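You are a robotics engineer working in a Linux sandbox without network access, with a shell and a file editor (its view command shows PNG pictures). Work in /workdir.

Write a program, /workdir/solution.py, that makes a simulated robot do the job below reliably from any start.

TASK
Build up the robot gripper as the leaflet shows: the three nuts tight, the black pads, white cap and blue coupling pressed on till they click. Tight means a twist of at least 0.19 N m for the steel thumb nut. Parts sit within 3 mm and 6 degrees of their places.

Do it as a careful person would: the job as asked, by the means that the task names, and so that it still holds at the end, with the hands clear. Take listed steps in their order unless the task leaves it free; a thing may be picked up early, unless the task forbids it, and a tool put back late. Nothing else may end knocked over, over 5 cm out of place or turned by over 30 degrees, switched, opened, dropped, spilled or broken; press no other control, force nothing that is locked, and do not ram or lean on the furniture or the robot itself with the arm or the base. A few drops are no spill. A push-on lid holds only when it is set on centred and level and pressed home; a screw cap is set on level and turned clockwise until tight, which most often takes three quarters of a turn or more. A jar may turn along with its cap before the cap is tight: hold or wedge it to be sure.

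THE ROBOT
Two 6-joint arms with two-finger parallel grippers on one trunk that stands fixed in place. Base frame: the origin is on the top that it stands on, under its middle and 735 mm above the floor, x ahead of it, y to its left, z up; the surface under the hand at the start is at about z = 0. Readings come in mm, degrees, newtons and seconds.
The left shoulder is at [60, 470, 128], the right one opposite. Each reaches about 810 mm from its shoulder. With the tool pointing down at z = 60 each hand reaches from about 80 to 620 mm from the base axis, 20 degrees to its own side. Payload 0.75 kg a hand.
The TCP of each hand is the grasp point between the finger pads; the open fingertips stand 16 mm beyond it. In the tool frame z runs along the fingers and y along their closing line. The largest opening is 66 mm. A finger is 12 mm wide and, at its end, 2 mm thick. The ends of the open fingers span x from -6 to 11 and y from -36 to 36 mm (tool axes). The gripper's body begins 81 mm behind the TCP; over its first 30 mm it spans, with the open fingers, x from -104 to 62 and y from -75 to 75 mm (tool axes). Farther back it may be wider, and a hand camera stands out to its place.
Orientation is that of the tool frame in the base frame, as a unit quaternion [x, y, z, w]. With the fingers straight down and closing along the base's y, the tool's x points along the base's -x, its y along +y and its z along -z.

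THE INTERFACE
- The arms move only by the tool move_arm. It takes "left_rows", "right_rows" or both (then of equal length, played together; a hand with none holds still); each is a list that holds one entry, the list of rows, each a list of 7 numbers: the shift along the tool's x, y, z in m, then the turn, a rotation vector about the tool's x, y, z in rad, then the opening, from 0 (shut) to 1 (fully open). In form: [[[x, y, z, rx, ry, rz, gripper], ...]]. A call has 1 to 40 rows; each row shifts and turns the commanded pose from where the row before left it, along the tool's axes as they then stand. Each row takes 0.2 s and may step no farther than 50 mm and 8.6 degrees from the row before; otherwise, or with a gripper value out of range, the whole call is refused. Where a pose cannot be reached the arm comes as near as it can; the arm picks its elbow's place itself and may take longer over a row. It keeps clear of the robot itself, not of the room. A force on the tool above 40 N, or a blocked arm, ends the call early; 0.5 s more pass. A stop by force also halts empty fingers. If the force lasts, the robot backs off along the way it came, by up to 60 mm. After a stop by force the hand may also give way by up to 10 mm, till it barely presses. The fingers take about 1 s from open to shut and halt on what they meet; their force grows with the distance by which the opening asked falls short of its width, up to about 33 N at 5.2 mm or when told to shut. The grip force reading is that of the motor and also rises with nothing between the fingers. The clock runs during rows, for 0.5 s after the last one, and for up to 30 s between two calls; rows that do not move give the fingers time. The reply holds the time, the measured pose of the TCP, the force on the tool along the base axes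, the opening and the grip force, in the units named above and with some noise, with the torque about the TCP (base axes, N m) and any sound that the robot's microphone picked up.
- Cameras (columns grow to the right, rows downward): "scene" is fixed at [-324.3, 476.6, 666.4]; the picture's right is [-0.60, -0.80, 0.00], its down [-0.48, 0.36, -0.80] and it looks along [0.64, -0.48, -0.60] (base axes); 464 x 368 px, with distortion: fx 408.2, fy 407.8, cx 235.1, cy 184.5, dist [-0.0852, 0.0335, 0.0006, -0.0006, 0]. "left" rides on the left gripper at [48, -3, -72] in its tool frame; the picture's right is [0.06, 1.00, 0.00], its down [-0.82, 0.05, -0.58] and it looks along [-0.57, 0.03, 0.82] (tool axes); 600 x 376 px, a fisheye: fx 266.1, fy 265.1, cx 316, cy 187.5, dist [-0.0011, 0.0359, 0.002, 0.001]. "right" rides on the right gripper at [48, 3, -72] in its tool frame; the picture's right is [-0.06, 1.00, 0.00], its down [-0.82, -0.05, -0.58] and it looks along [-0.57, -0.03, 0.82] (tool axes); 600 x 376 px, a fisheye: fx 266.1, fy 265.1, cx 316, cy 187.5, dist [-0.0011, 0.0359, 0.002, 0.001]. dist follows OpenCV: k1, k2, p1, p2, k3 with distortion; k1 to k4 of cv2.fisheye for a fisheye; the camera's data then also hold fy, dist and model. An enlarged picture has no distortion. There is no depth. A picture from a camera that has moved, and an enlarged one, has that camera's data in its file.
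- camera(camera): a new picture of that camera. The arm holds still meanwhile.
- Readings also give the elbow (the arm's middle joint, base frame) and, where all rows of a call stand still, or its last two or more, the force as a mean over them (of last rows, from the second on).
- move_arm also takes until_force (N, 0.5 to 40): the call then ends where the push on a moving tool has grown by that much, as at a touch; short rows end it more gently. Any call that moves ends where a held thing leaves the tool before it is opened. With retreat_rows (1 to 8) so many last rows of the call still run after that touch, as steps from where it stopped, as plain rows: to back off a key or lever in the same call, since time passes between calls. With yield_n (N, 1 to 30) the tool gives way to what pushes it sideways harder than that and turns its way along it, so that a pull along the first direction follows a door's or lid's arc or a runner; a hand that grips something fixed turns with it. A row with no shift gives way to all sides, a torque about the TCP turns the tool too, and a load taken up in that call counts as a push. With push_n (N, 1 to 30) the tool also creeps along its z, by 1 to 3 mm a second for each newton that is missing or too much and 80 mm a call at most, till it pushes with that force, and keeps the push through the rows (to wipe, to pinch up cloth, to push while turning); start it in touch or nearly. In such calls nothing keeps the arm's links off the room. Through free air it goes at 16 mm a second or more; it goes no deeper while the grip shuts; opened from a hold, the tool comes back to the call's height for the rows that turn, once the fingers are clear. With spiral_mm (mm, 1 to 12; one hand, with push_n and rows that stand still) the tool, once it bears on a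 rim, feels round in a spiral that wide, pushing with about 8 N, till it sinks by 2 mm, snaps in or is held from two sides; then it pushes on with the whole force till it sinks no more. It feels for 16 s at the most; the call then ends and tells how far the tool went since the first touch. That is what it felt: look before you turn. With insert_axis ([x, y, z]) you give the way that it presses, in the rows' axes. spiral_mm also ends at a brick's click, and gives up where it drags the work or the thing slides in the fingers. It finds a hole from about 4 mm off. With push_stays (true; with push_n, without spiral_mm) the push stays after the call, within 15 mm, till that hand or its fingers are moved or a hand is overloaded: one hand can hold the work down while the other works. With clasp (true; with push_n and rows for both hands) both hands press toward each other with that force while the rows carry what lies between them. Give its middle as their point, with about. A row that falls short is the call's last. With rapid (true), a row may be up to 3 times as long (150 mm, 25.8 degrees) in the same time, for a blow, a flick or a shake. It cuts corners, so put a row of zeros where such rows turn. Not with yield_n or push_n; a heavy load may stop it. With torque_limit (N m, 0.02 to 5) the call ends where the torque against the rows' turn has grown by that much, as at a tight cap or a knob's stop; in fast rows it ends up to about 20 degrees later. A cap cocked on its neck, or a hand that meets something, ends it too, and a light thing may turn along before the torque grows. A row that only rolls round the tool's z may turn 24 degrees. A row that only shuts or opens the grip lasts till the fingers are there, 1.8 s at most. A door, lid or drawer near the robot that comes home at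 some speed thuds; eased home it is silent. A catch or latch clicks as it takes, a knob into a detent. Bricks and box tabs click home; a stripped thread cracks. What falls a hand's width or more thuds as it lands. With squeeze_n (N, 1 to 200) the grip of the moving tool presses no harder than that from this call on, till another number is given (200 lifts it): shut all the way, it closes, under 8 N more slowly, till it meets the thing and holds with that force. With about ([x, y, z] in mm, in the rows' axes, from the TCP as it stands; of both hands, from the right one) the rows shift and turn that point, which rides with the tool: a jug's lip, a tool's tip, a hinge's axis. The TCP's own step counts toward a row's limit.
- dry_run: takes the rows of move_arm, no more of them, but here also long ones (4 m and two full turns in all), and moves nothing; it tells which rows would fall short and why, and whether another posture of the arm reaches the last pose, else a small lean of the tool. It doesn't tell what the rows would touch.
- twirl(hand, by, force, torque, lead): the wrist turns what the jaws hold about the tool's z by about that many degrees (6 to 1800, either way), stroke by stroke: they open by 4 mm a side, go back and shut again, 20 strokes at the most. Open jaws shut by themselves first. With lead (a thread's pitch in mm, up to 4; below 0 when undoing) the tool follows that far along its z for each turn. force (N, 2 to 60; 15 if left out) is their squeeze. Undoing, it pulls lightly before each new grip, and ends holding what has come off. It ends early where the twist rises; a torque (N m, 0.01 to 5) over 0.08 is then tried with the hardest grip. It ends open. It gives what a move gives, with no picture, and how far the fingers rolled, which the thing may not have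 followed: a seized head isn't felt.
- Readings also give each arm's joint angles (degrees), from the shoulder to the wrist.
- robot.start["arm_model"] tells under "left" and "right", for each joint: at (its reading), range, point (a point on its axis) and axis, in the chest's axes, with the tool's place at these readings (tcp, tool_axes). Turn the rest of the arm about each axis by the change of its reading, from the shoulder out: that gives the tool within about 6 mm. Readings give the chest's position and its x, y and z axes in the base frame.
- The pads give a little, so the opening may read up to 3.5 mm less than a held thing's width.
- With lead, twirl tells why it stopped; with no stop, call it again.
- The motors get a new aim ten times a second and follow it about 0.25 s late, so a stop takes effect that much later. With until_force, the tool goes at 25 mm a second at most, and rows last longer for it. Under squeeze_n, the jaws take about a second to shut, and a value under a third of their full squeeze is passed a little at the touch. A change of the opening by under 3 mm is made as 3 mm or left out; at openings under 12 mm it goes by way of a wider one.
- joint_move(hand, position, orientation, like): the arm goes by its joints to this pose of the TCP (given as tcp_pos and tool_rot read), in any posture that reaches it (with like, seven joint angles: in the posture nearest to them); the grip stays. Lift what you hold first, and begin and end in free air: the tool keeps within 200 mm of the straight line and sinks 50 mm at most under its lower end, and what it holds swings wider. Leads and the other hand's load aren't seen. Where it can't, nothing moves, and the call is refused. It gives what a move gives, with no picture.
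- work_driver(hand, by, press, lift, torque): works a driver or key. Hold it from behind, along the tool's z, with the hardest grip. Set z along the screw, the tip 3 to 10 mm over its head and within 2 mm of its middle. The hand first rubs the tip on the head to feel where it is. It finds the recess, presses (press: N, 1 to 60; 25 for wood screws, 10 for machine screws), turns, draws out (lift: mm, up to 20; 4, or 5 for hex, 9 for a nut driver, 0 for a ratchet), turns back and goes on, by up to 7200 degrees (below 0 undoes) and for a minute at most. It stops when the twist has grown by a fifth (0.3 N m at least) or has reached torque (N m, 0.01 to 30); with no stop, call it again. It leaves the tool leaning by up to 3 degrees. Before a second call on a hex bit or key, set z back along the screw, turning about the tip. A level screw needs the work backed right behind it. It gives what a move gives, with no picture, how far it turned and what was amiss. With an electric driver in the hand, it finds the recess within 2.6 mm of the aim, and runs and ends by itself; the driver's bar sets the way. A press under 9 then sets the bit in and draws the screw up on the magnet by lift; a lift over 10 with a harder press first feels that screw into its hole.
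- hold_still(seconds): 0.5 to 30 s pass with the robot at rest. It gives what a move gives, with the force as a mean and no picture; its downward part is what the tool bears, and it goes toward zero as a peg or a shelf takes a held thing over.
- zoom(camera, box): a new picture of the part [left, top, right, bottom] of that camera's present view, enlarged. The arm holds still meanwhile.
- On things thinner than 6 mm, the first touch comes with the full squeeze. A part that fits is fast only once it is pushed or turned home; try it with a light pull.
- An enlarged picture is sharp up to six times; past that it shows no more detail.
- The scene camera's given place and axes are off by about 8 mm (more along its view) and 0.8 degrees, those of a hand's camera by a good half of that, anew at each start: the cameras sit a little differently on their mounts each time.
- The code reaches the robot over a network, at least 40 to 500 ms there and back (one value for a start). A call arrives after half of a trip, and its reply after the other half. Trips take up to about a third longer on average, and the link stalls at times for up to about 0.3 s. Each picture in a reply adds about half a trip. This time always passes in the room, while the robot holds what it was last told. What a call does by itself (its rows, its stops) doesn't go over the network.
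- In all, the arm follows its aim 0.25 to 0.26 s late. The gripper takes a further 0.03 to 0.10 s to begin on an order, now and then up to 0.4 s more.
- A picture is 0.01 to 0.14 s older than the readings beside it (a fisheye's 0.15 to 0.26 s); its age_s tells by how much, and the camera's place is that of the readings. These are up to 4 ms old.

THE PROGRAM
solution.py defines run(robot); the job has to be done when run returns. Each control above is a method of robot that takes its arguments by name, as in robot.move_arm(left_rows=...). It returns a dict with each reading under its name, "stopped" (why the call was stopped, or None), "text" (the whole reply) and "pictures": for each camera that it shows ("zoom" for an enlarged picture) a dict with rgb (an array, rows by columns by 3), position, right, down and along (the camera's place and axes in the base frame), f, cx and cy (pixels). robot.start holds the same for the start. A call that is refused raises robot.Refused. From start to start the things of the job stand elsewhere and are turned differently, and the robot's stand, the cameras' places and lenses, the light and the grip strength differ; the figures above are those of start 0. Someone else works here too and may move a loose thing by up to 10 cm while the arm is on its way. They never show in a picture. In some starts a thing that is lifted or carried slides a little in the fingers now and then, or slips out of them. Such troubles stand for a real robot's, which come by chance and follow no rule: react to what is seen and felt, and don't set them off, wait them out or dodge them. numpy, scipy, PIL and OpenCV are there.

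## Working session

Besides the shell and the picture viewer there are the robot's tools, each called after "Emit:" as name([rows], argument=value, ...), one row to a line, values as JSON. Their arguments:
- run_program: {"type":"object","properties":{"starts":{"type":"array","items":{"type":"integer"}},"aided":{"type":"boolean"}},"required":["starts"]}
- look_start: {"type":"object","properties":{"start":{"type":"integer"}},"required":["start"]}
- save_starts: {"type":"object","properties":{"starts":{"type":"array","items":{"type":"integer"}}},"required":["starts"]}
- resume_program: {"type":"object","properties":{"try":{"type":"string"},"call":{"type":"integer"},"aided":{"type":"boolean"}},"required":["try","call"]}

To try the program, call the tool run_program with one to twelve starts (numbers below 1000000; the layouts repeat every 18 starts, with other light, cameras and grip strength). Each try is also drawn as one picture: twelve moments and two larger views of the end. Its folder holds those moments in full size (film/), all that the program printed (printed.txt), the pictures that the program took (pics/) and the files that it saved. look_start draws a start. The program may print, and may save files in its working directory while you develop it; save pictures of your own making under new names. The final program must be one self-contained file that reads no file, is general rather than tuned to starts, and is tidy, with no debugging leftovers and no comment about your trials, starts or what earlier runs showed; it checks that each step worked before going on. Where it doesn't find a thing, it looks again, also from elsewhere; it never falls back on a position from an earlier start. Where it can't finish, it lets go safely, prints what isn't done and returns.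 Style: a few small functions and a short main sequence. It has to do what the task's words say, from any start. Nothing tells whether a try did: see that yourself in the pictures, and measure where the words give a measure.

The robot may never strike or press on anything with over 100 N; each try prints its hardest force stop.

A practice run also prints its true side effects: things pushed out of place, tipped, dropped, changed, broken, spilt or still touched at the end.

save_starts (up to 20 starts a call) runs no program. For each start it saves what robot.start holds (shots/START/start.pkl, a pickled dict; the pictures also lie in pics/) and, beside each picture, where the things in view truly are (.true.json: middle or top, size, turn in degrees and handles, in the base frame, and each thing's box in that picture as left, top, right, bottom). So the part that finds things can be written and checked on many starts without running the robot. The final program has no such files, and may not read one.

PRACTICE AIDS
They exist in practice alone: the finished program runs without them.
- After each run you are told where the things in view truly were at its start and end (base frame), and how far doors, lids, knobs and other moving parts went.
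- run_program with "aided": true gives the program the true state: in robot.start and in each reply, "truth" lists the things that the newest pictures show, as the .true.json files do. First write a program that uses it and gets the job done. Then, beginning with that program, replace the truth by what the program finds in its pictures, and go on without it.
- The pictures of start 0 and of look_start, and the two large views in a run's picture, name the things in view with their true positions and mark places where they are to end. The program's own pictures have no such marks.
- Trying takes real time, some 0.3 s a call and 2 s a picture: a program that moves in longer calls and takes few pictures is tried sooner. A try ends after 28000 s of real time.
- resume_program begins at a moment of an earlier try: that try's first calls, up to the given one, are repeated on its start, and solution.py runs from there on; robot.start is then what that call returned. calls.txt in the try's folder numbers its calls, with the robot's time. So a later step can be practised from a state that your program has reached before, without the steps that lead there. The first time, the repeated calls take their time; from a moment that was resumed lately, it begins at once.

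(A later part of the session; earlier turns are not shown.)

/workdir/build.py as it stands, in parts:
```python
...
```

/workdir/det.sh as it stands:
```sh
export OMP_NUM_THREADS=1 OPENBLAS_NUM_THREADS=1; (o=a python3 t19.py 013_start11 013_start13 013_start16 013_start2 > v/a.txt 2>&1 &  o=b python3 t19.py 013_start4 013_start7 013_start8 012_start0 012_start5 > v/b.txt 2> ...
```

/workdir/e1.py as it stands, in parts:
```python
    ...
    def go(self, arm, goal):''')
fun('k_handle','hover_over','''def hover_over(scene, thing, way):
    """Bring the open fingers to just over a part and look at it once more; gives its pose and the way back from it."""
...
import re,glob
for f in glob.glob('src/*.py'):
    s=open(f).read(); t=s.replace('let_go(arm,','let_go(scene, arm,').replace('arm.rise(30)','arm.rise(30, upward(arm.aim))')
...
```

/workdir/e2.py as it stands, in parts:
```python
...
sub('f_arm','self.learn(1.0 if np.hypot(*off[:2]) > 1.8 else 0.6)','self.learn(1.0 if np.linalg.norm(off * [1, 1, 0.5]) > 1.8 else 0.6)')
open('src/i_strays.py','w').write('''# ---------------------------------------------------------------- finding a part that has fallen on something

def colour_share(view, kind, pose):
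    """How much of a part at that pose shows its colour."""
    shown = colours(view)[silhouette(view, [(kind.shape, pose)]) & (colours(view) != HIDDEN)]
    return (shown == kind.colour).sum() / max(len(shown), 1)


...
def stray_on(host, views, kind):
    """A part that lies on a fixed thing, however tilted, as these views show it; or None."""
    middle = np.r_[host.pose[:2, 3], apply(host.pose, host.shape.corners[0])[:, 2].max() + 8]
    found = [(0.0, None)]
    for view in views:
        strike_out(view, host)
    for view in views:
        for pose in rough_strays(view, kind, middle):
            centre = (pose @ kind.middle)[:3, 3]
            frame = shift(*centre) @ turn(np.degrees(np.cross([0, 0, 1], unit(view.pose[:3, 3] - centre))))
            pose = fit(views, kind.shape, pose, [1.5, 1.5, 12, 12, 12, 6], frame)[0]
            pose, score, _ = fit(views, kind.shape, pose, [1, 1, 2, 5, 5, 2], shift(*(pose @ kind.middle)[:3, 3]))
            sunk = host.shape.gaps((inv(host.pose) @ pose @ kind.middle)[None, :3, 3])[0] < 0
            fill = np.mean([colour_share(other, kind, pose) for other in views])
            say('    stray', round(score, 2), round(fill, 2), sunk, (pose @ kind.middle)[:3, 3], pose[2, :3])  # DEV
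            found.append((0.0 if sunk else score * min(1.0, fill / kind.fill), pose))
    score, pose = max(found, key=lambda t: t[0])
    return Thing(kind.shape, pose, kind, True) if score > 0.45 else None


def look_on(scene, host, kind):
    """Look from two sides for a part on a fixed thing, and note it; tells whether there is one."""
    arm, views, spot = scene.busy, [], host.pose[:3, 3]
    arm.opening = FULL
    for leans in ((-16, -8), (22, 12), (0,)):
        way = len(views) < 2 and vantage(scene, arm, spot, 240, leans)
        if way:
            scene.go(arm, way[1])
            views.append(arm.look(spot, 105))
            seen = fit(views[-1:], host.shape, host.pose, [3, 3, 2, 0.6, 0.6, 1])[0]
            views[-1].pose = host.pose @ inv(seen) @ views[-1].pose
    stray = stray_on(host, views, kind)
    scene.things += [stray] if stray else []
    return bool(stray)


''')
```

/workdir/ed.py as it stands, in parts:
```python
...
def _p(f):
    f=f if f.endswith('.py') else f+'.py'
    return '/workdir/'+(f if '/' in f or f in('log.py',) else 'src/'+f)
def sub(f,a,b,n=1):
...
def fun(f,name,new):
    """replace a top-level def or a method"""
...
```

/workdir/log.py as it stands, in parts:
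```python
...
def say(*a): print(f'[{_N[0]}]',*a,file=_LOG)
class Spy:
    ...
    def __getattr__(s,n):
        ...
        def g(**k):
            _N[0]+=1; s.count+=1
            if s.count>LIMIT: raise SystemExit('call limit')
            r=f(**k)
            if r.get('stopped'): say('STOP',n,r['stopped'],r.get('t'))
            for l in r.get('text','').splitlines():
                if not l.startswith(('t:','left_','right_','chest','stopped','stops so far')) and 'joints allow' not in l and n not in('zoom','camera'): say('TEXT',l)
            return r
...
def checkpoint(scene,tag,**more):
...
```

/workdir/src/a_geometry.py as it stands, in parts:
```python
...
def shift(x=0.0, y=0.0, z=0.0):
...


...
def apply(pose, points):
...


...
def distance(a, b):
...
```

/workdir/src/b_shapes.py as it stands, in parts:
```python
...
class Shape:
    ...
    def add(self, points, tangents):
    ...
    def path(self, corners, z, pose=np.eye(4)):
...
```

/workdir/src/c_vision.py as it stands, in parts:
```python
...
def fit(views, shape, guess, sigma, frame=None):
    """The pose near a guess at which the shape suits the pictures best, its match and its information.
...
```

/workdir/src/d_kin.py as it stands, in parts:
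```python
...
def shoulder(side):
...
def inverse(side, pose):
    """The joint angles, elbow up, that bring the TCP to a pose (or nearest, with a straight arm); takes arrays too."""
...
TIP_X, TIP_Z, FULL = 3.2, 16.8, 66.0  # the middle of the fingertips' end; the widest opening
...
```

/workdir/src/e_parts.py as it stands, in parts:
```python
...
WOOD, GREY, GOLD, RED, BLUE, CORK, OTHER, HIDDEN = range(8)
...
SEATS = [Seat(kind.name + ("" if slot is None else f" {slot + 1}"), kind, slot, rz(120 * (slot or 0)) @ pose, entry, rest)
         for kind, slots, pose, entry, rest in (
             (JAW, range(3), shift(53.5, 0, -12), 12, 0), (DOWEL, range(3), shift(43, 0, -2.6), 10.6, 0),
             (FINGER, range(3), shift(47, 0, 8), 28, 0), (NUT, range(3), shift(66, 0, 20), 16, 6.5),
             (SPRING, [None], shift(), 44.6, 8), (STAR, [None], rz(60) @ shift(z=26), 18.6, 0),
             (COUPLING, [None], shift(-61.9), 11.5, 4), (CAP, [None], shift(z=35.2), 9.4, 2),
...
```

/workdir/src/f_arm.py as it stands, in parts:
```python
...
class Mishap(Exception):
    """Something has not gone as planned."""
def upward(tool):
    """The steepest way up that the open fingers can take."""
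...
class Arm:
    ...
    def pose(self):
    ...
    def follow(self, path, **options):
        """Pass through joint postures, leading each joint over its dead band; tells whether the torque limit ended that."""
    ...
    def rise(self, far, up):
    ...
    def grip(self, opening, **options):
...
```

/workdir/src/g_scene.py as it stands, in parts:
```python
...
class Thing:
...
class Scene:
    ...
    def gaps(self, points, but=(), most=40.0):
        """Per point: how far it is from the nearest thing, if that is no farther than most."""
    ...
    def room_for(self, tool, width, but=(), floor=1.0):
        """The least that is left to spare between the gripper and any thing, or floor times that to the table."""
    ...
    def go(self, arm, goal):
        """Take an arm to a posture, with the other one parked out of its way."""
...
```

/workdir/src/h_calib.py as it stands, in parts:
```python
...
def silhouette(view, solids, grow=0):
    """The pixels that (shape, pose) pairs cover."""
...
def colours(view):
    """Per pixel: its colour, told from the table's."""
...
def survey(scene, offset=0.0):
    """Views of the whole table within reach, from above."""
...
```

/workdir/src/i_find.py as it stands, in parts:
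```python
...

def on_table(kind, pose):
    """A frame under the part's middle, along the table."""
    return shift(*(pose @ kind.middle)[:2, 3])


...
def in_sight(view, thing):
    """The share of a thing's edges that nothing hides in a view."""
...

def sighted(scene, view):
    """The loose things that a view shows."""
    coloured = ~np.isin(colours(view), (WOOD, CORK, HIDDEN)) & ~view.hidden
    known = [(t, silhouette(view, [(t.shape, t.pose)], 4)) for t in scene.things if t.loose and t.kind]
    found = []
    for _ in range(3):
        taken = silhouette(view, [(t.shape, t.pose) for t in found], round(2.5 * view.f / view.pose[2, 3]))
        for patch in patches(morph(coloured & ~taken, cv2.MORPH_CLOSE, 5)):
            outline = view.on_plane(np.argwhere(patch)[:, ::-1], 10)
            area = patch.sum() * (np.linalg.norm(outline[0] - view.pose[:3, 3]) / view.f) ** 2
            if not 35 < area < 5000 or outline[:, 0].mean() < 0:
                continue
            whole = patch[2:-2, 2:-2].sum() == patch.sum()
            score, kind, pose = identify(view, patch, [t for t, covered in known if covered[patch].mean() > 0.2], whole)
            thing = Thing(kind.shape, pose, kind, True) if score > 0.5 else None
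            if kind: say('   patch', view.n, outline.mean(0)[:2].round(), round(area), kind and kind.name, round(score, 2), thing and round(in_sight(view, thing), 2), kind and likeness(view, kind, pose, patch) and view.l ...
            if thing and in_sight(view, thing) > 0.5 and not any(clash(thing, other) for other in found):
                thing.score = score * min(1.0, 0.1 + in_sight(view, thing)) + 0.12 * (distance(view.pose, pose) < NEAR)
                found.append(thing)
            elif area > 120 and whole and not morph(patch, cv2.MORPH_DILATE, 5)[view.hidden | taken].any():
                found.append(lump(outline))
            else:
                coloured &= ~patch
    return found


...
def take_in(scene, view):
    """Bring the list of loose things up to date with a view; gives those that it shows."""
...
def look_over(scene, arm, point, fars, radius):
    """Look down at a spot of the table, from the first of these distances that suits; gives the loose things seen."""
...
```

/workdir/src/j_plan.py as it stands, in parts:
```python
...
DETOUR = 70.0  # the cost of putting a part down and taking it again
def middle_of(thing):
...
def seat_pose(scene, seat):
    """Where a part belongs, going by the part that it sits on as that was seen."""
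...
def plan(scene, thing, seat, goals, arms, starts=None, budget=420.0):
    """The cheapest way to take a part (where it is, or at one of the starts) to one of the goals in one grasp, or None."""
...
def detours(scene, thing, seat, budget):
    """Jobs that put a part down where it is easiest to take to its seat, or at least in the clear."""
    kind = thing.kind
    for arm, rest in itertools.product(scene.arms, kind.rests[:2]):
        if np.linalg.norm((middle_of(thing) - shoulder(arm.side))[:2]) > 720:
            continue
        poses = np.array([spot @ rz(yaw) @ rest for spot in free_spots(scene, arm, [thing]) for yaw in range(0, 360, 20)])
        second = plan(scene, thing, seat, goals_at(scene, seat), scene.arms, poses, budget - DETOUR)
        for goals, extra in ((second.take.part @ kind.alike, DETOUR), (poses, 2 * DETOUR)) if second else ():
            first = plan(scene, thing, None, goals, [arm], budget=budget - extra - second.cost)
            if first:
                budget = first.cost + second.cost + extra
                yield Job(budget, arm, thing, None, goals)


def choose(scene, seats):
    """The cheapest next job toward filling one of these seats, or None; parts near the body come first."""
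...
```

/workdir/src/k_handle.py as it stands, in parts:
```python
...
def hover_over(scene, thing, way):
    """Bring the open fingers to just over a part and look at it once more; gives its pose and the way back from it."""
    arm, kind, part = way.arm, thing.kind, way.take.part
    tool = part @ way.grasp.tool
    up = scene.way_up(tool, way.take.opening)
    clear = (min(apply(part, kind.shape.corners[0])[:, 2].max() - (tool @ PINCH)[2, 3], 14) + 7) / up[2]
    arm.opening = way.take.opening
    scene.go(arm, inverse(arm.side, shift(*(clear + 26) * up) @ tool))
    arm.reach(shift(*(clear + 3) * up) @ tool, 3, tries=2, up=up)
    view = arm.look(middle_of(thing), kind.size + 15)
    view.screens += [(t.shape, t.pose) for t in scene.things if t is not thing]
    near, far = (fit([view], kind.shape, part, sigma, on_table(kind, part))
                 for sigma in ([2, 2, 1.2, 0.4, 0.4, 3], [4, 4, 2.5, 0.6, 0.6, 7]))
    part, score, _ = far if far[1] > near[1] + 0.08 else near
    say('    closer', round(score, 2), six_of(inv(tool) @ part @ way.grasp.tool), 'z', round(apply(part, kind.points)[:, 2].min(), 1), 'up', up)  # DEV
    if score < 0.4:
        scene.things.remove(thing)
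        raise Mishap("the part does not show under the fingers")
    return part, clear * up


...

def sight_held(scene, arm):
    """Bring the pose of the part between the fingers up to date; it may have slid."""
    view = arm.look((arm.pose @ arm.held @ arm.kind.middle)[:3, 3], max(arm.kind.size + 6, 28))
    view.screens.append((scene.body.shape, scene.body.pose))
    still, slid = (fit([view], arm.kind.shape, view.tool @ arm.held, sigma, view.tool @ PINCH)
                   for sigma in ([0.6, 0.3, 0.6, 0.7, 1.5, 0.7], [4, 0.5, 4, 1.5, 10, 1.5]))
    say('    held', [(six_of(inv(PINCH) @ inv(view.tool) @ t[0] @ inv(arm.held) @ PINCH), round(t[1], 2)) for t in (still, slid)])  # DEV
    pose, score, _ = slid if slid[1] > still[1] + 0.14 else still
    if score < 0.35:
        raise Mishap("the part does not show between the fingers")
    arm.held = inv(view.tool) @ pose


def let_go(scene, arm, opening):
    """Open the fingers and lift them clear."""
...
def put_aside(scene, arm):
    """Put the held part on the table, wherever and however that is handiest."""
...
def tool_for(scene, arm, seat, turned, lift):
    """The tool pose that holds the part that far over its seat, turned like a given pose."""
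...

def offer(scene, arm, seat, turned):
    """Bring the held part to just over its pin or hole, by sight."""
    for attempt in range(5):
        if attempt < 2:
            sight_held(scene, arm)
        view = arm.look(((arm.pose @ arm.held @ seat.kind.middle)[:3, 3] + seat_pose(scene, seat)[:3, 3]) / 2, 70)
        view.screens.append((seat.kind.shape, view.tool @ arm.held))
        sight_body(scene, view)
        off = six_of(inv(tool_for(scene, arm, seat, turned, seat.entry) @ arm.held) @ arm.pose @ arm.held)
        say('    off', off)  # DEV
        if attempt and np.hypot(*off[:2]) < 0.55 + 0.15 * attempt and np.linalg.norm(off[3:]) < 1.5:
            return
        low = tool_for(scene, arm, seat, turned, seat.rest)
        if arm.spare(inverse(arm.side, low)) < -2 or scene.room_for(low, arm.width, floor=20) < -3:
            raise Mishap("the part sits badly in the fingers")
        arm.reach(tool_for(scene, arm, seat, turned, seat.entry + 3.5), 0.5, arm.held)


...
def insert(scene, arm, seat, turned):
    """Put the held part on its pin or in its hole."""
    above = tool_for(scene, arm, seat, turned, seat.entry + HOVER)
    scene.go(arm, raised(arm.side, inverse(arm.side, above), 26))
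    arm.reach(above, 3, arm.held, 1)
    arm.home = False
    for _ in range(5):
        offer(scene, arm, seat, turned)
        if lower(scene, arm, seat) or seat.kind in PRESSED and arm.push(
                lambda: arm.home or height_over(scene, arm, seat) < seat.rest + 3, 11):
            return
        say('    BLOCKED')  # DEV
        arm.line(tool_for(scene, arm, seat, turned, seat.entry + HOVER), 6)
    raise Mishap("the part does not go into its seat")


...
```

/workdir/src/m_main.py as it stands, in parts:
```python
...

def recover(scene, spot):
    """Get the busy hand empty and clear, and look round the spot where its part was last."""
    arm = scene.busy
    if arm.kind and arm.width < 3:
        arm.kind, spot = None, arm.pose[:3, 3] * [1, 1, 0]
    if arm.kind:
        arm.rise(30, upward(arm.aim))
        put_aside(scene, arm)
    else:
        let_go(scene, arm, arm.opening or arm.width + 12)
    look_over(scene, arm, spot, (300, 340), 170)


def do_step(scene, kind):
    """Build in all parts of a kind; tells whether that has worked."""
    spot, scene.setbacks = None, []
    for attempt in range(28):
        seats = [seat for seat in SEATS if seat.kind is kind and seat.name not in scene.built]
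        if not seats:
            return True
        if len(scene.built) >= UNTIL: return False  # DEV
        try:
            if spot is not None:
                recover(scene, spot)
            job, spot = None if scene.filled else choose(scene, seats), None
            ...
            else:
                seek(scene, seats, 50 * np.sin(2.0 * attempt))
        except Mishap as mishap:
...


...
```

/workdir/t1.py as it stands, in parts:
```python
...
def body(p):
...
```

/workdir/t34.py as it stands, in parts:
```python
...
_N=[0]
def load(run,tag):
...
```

```bash
cd /workdir && cat > e3.py <<'E'
from ed import *
sub('i_strays','''            found.append((0.0 if sunk else score * min(1.0, fill / kind.fill), pose))''','''            shown = min(in_sight(other, Thing(kind.shape, pose)) for other in views)
            found.append((0.0 if sunk else score * min(1.0, fill / kind.fill) * min(1.0, 0.3 + shown), pose))''')
sub('i_strays','''            say('    stray', round(score, 2), round(fill, 2), sunk, (pose @ kind.middle)[:3, 3], pose[2, :3])  # DEV
''','')
sub('i_strays','''    return Thing(kind.shape, pose, kind, True) if score''','''    say('    stray', kind.name, [(round(s, 2), p is None or (p @ kind.middle)[:3, 3].round(), p is None or p[2, :3]) for s, p in sorted(found, key=lambda t: -t[0])[:3]])  # DEV
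    return Thing(kind.shape, pose, kind, True) if score''')
sub('i_strays','''def look_on(scene, host, kind):
    """Look from two sides for a part on a fixed thing, and note it; tells whether there is one."""''','''def look_on(scene, host, kind):
    """Look from two sides for a part on a fixed thing, and note it."""''')
sub('i_strays','''    scene.things += [stray] if stray else []
    return bool(stray)
''','''    scene.things += [stray] if stray else []


def open_seats(scene, kind):
    return [seat for seat in SEATS if seat.kind is kind and seat.name not in scene.built]


def look_for_stray(scene, kind, spot, far):
    """If a part is missing, look for it on the body and on the kit's board, where these are that near a spot."""
    hosts = [t for t in scene.things if not t.loose and len(t.shape.points)]
    for host in sorted(hosts, key=lambda t: distance(t.pose, shift(*spot))):
        if sum(t.kind is kind for t in scene.things) < len(open_seats(scene, kind)) and distance(host.pose, shift(*spot)) < far:
            look_on(scene, host, kind)
''')
sub('i_find','''def on_table(kind, pose):
    """A frame under the part's middle, along the table."""
    return shift(*(pose @ kind.middle)[:2, 3])''','''def level_frame(kind, pose):
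    """A level frame in the part's middle."""
    return shift(*(pose @ kind.middle)[:3, 3])''')
import glob
for f in glob.glob('src/*.py'):
    s=open(f).read(); open(f,'w').write(s.replace('on_table(','level_frame('))
sub('i_strays','shift(*(pose @ kind.middle)[:3, 3]))','level_frame(kind, pose))')
sub('i_find','''    known = [(t, silhouette(view, [(t.shape, t.pose)], 4)) for t in scene.things if t.loose and t.kind]''',
'''    known = [(t, silhouette(view, [(t.shape, t.pose)], 4)) for t in scene.things if t.kind and lies_as_usual(t)]''')
sub('i_find','''def sighted(scene, view):''','''def lies_as_usual(thing):
    return ((thing.pose @ thing.kind.alike)[:, 2, 2] * thing.kind.rests[0][2, 2]).max() > 0.9 or \\
        abs(thing.pose[2, 2]) + abs(thing.kind.rests[0][2, 2]) < 0.3


def sighted(scene, view):''')
sub('k_handle','''    near, far = (fit([view], kind.shape, part, sigma, level_frame(kind, part))
                 for sigma in ([2, 2, 1.2, 0.4, 0.4, 3], [4, 4, 2.5, 0.6, 0.6, 7]))''','''    tilt = 3 if apply(part, kind.points)[:, 2].min() > 8 else 0.4
    near, far = (fit([view], kind.shape, part, sigma, level_frame(kind, part))
                 for sigma in ([2, 2, 1.2, tilt, tilt, 3], [4, 4, 2.5, 1.5 * tilt, 1.5 * tilt, 7]))''')
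sub('k_handle','''def sight_held(scene, arm):
    """Bring the pose of the part between the fingers up to date; it may have slid."""''','''def sight_held(scene, arm, margin=0.14):
    """Bring the pose of the part between the fingers up to date; it has slid if that matches better by the margin."""''')
sub('k_handle','still[1] + 0.14 else','still[1] + margin else')
sub('k_handle','def offer(scene, arm, seat, turned):','def offer(scene, arm, seat, turned, margin):')
sub('k_handle','''        if attempt < 2:
            sight_held(scene, arm)''','''        if attempt < 2:
            sight_held(scene, arm, margin)''')
sub('k_handle','''    for _ in range(5):
        offer(scene, arm, seat, turned)''','''    for margin in (0.14, 0.08, 0.03, 0.03, 0.03):
        offer(scene, arm, seat, turned, margin)''')
sub('k_handle','''    shown = colours(view)[silhouette(view, [(kind.shape, pose)]) & (colours(view) != HIDDEN)]
    fill = (shown == kind.colour).sum() / max(len(shown), 1)
''','''    fill = colour_share(view, kind, pose)
''')
sub('j_plan','''        for goals, extra in ((second.take.part @ kind.alike, DETOUR), (poses, 2 * DETOUR)) if second else ():
            first = plan(scene, thing, None, goals, [arm], budget=budget - extra - second.cost)
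            if first:
                budget = first.cost + second.cost + extra
                yield''','''        options = second and [(second.take.part @ kind.alike, second.cost + DETOUR), (poses, second.cost + 2 * DETOUR)]
        for goals, extra in options or [(poses, 6 * DETOUR)]:
            first = plan(scene, thing, None, goals, [arm], budget=budget - extra)
            if first:
                budget = first.cost + extra
                yield''')
fun('m_main','seek','''def seek(scene, kind, offset):
    """Look afresh and closely at the things that are in doubt, then at the whole table and at what stands on it."""
    doubtful = [t for t in scene.things if t.loose and t.kind in (None, kind)]
    scene.things = [t for t in scene.things if t.kind is not kind]
    for thing in sorted(doubtful, key=lambda t: distance(t.pose, scene.body.pose)):
        arm = min(scene.arms, key=lambda arm: np.linalg.norm(shoulder(arm.side) - middle_of(thing)))
        seen = look_over(scene, arm, middle_of(thing), (170, 210, 260), 80)
        if any(t.kind is kind for t in seen) and choose(scene, open_seats(scene, kind)):
            return
    for view in survey(scene, offset):
        take_in(scene, view)
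    look_for_stray(scene, kind, np.zeros(3), np.inf)
''')
fun('m_main','recover','''def recover(scene, kind, spot):
    """Get the busy hand empty and clear, and look round the spot where its part was last."""
    arm = scene.busy
    if arm.kind and arm.width < 3:
        arm.kind, arm.home, spot = None, False, (arm.pose @ arm.held)[:3, 3] * [1, 1, 0]
        under = [seat for seat in open_seats(scene, kind) if np.hypot(*(seat_pose(scene, seat)[:3, 3] - spot)[:2]) < 8]
        scene.filled = under[0] if under else None
    if arm.kind:
        arm.rise(30, upward(arm.aim))
        put_aside(scene, arm)
    else:
        let_go(scene, arm, arm.opening or arm.width + 12)
    if not scene.filled:
        arm.opening = FULL
        look_over(scene, arm, spot, (300, 340), 170)
        look_for_stray(scene, kind, spot, 170)
''')
sub('m_main','''        seats = [seat for seat in SEATS if seat.kind is kind and seat.name not in scene.built]
''','''        seats = open_seats(scene, kind)
''')
sub('m_main','recover(scene, spot)','recover(scene, kind, spot)')
sub('m_main','seek(scene, seats, 50','seek(scene, kind, 50')
E
python3 e3.py; cat > x9.py <<'E'
# drop parts over the body on purpose, to try the recovery
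_insert=insert; _dropped=set(); _rng=None
def insert(scene,arm,seat,turned):
    global _rng
    if _rng is None: _rng=np.random.default_rng(int(abs(scene.arms[0].errors[0])*1e6))
    if seat.name not in _dropped:
        _dropped.add(seat.name)
        if _rng.random()<DROP:
            a=_rng.uniform(0,6.3); r=_rng.choice([0,10,25,40]); h=_rng.uniform(4,20) if r==0 else _rng.uniform(10,36)
            T=shift(r*np.cos(a),r*np.sin(a))@tool_for(scene,arm,seat,turned,seat.entry+h)
            while min(scene.gaps(apply(T,arm.load)).min(),scene.room_for(T,arm.width+16))<6: T=shift(z=5)@T
            scene.go(arm,inverse(arm.side,T)); w=arm.width
            arm.grip(w+10); arm.follow([arm.aimed]*3); arm.width=0; arm.opening=w+10
            say('DROPPED',seat.name,r,round(h),(arm.pose@arm.held)[:3,3])
            raise Mishap('dropped on purpose')
    return _insert(scene,arm,seat,turned)
_seek=seek; _seeks=[0,0]
def seek(scene,kind,offset):
    if _seeks[1]!=len(scene.built): _seeks[:]=0,len(scene.built)
    _seeks[0]+=1; say('SEEK',kind.name)
    if _seeks[0]>1: raise SystemExit('lost')
    _seek(scene,kind,offset)
_look_on=look_on
def look_on(scene,host,kind):
    checkpoint(scene,f'on{_N[0]}'); say('LOOK_ON',kind.name,host is scene.body); _look_on(scene,host,kind)
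    say('TRUTH',_TRUTH[0] and [(t['name'],t.get('centre'),t.get('size'),{k:v for k,v in t.items() if k not in('name','centre','size','box')}) for t in _TRUTH[0] if 'centre' in t and t['centre'][2]>30 and t['name'][-3:] in kind.name])
DROP=0.3
E
python3 - <<'E'
import sys; sys.path.insert(0,'/workdir')
from ed import *
sub('log.py',"            if r.get('stopped'): say(","            if r.get('truth'): _TRUTH[0]=r['truth']\n            if r.get('stopped'): say(")
sub('log.py',"_N=[0]\n","_N=[0]; _TRUTH=[None]\n")
E
python3 -c "
import json; t=json.load(open('/workdir/shots/0/pics/000_scene.true.json')); print(t if isinstance(t,list) and 0 else (t['things'] if 'things' in t else t)[0])"; python3 t34.py 2>&1 | tail -4 | cut -c1-300; bash det.sh 2>&1 | tail -25
```

```text
{'name': 'base jaw', 'centre': [220.0, 97.0, 24.0], 'size': [48.0, 24.0, 48.0], 'yaw': 54.0, 'tilt': 0, 'foot_top_z': [0.0, 48.0], 'box': [215, 224, 237, 244]}
       [  0.  ,   0.  ,   0.  ,   1.  ]]), entry=28, rest=0), goals=array([[[ -0.46,   0.89,   0.  , 263.26],
        [ -0.89,  -0.46,  -0.  , -61.35],
        [ -0.  ,  -0.  ,   1.  ,  65.22],
        [  0.  ,   0.  ,   0.  ,   1.  ]]]))
  MISSED ejector star [152.0, 27.0, 4.0]
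013_start11 40 s [3, 3, 3, 4, 1, 1, 1, 1, 3] err [10.33  7.99  1.83] min score 0.5464178156852723
013_start13 28 s [3, 3, 3, 3, 1, 1, 1, 1, 3] err [8.18 8.61 1.02] min score 0.6152377128601074
013_start16 41 s [3, 3, 3, 3, 1, 1, 1, 1, 3] err [9.38 4.45 1.37] min score 0.6829575896263123
013_start2 41 s [3, 3, 3, 3, 1, 1, 1, 1, 3] err [9.27 4.28 1.66] min score 0.6734431385993958
013_start4 36 s [3, 3, 3, 3, 1, 1, 1, 1, 3] err [4.25 7.55 1.52] min score 0.6383508443832397
013_start7 26 s [3, 3, 3, 3, 1, 1, 1, 1, 3] err [5.07 7.39 1.47] min score 0.6022925972938538
013_start8 27 s [3, 3, 3, 3, 1, 1, 1, 1, 3] err [5.96 4.14 2.06] min score 0.6506624221801758
012_start0 32 s [3, 3, 3, 3, 1, 1, 1, 1, 3] err [4.56 8.33 1.34] min score 0.5919766686499338
012_start5 33 s [3, 3, 3, 3, 1, 1, 1, 1, 3] err [4.22 7.97 2.06] min score 0.7063198089599609
```

```bash
cd /workdir && python3 - <<'E'
from ed import *
fun('i_find','lies_as_usual','''def lies_as_usual(thing):
    return np.abs((thing.pose @ thing.kind.alike)[:, 2, 2] - thing.kind.rests[0][2, 2]).min() < 0.2
''')
E
cat det.sh; cat $(grep -o 't[0-9]*\.py' det.sh | head -1); nproc
```

```text
export OMP_NUM_THREADS=1 OPENBLAS_NUM_THREADS=1; (o=a python3 t19.py 013_start11 013_start13 013_start16 013_start2 > v/a.txt 2>&1 &  o=b python3 t19.py 013_start4 013_start7 013_start8 012_start0 012_start5 > v/b.txt 2>&1; wait); cat v/a.txt v/b.txt
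exec(open('t15.py').read().split("if __name__")[0])
NAMES={'base jaw':JAW,'brass dowel':DOWEL,'gripper finger':FINGER,'ejector spring':SPRING,'ejector star':STAR,'steel thumb nut':NUT,'grip pad':PAD}
LOG=open('v/det%s.log'%os.environ.get('o','a'),'w'); say=lambda *a:print(*a,file=LOG)
ims=[]
for run in sys.argv[1:]:
    V,arms,C=setup(run); V=V[:C['nsurvey']]; t=time.time(); say(run)
    scene=Scene(list(arms.values())); scene.body=Thing(body_shape(),C['body']); scene.things.append(scene.body)
    mark_boards(scene,V); mark_leaflets(scene,V)
    for v in V: take_in(scene,v)
    im=mosaic(V); P=lambda p:(int(560-p[1]),int(660-p[0]))
    for th in scene.things+scene.fixtures:
        for c in th.shape.corners:
            c=apply(th.pose,c); c=c[c[:,2]<70]
            if len(c): cv2.polylines(im,[cv2.convexHull(np.array([P(p) for p in c]))],True,(0,255,0))
        if th.kind: cv2.putText(im,f'{th.kind.name.split()[-1]} {th.score:.2f}',P(th.pose[:,3]+[20,20,0,0]),0,0.55,(255,255,255),1,cv2.LINE_AA)
    ims.append(im); err=[]
    for x in truth(int(run.split('start')[1])):
        d=[((th.pose@th.kind.middle)[:3,3]-x['centre']) for th in scene.things if th.kind is NAMES[x['name']]]
        d=min(d,key=np.linalg.norm) if d else np.array([99,99,99])
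        if np.linalg.norm(d)>12: print('  MISSED',x['name'],x['centre'])
        else: err.append(d)
    print(run,round(time.time()-t),'s',[sum(th.kind is k for th in scene.things) for k in KINDS],'err',np.abs(err).max(0),'min score',min(th.score for th in scene.things if th.kind))
mont(ims,'v/%s.png'%os.environ.get('o','a'),min(2,len(ims)),0.68 if len(ims)>1 else 1.2)
2
```

```bash
cd /workdir && python3 - <<'E'
from ed import *
sub('./x9.py',"""    if _rng is None: _rng=np.random.default_rng(int(abs(scene.arms[0].errors[0])*1e6))
""","""    if _rng is None: _rng=np.random.default_rng(int(abs(scene.arms[0].errors[0])*1e6)); _FROM[0]=_rng.choice([0,0,3,6,6,9,9,12,13,14,15,16]); say('FROM',_FROM)
""")
sub('./x9.py',"if _rng.random()<DROP:","if len(scene.built)>=_FROM[0] and _rng.random()<DROP:")
sub('./x9.py',"DROP=0.3","DROP=0.7; _FROM=[0]")
sub('./x9.py',"[(t['name'],t.get('centre'),t.get('size'),{k:v for k,v in t.items() if k not in('name','centre','size','box')})","[(t['centre'],t['yaw'],t['tilt'])")
E
python3 build.py log.py x9.py LIMIT=1150; python3 -m py_compile solution.py
```

```text
(no output)
```

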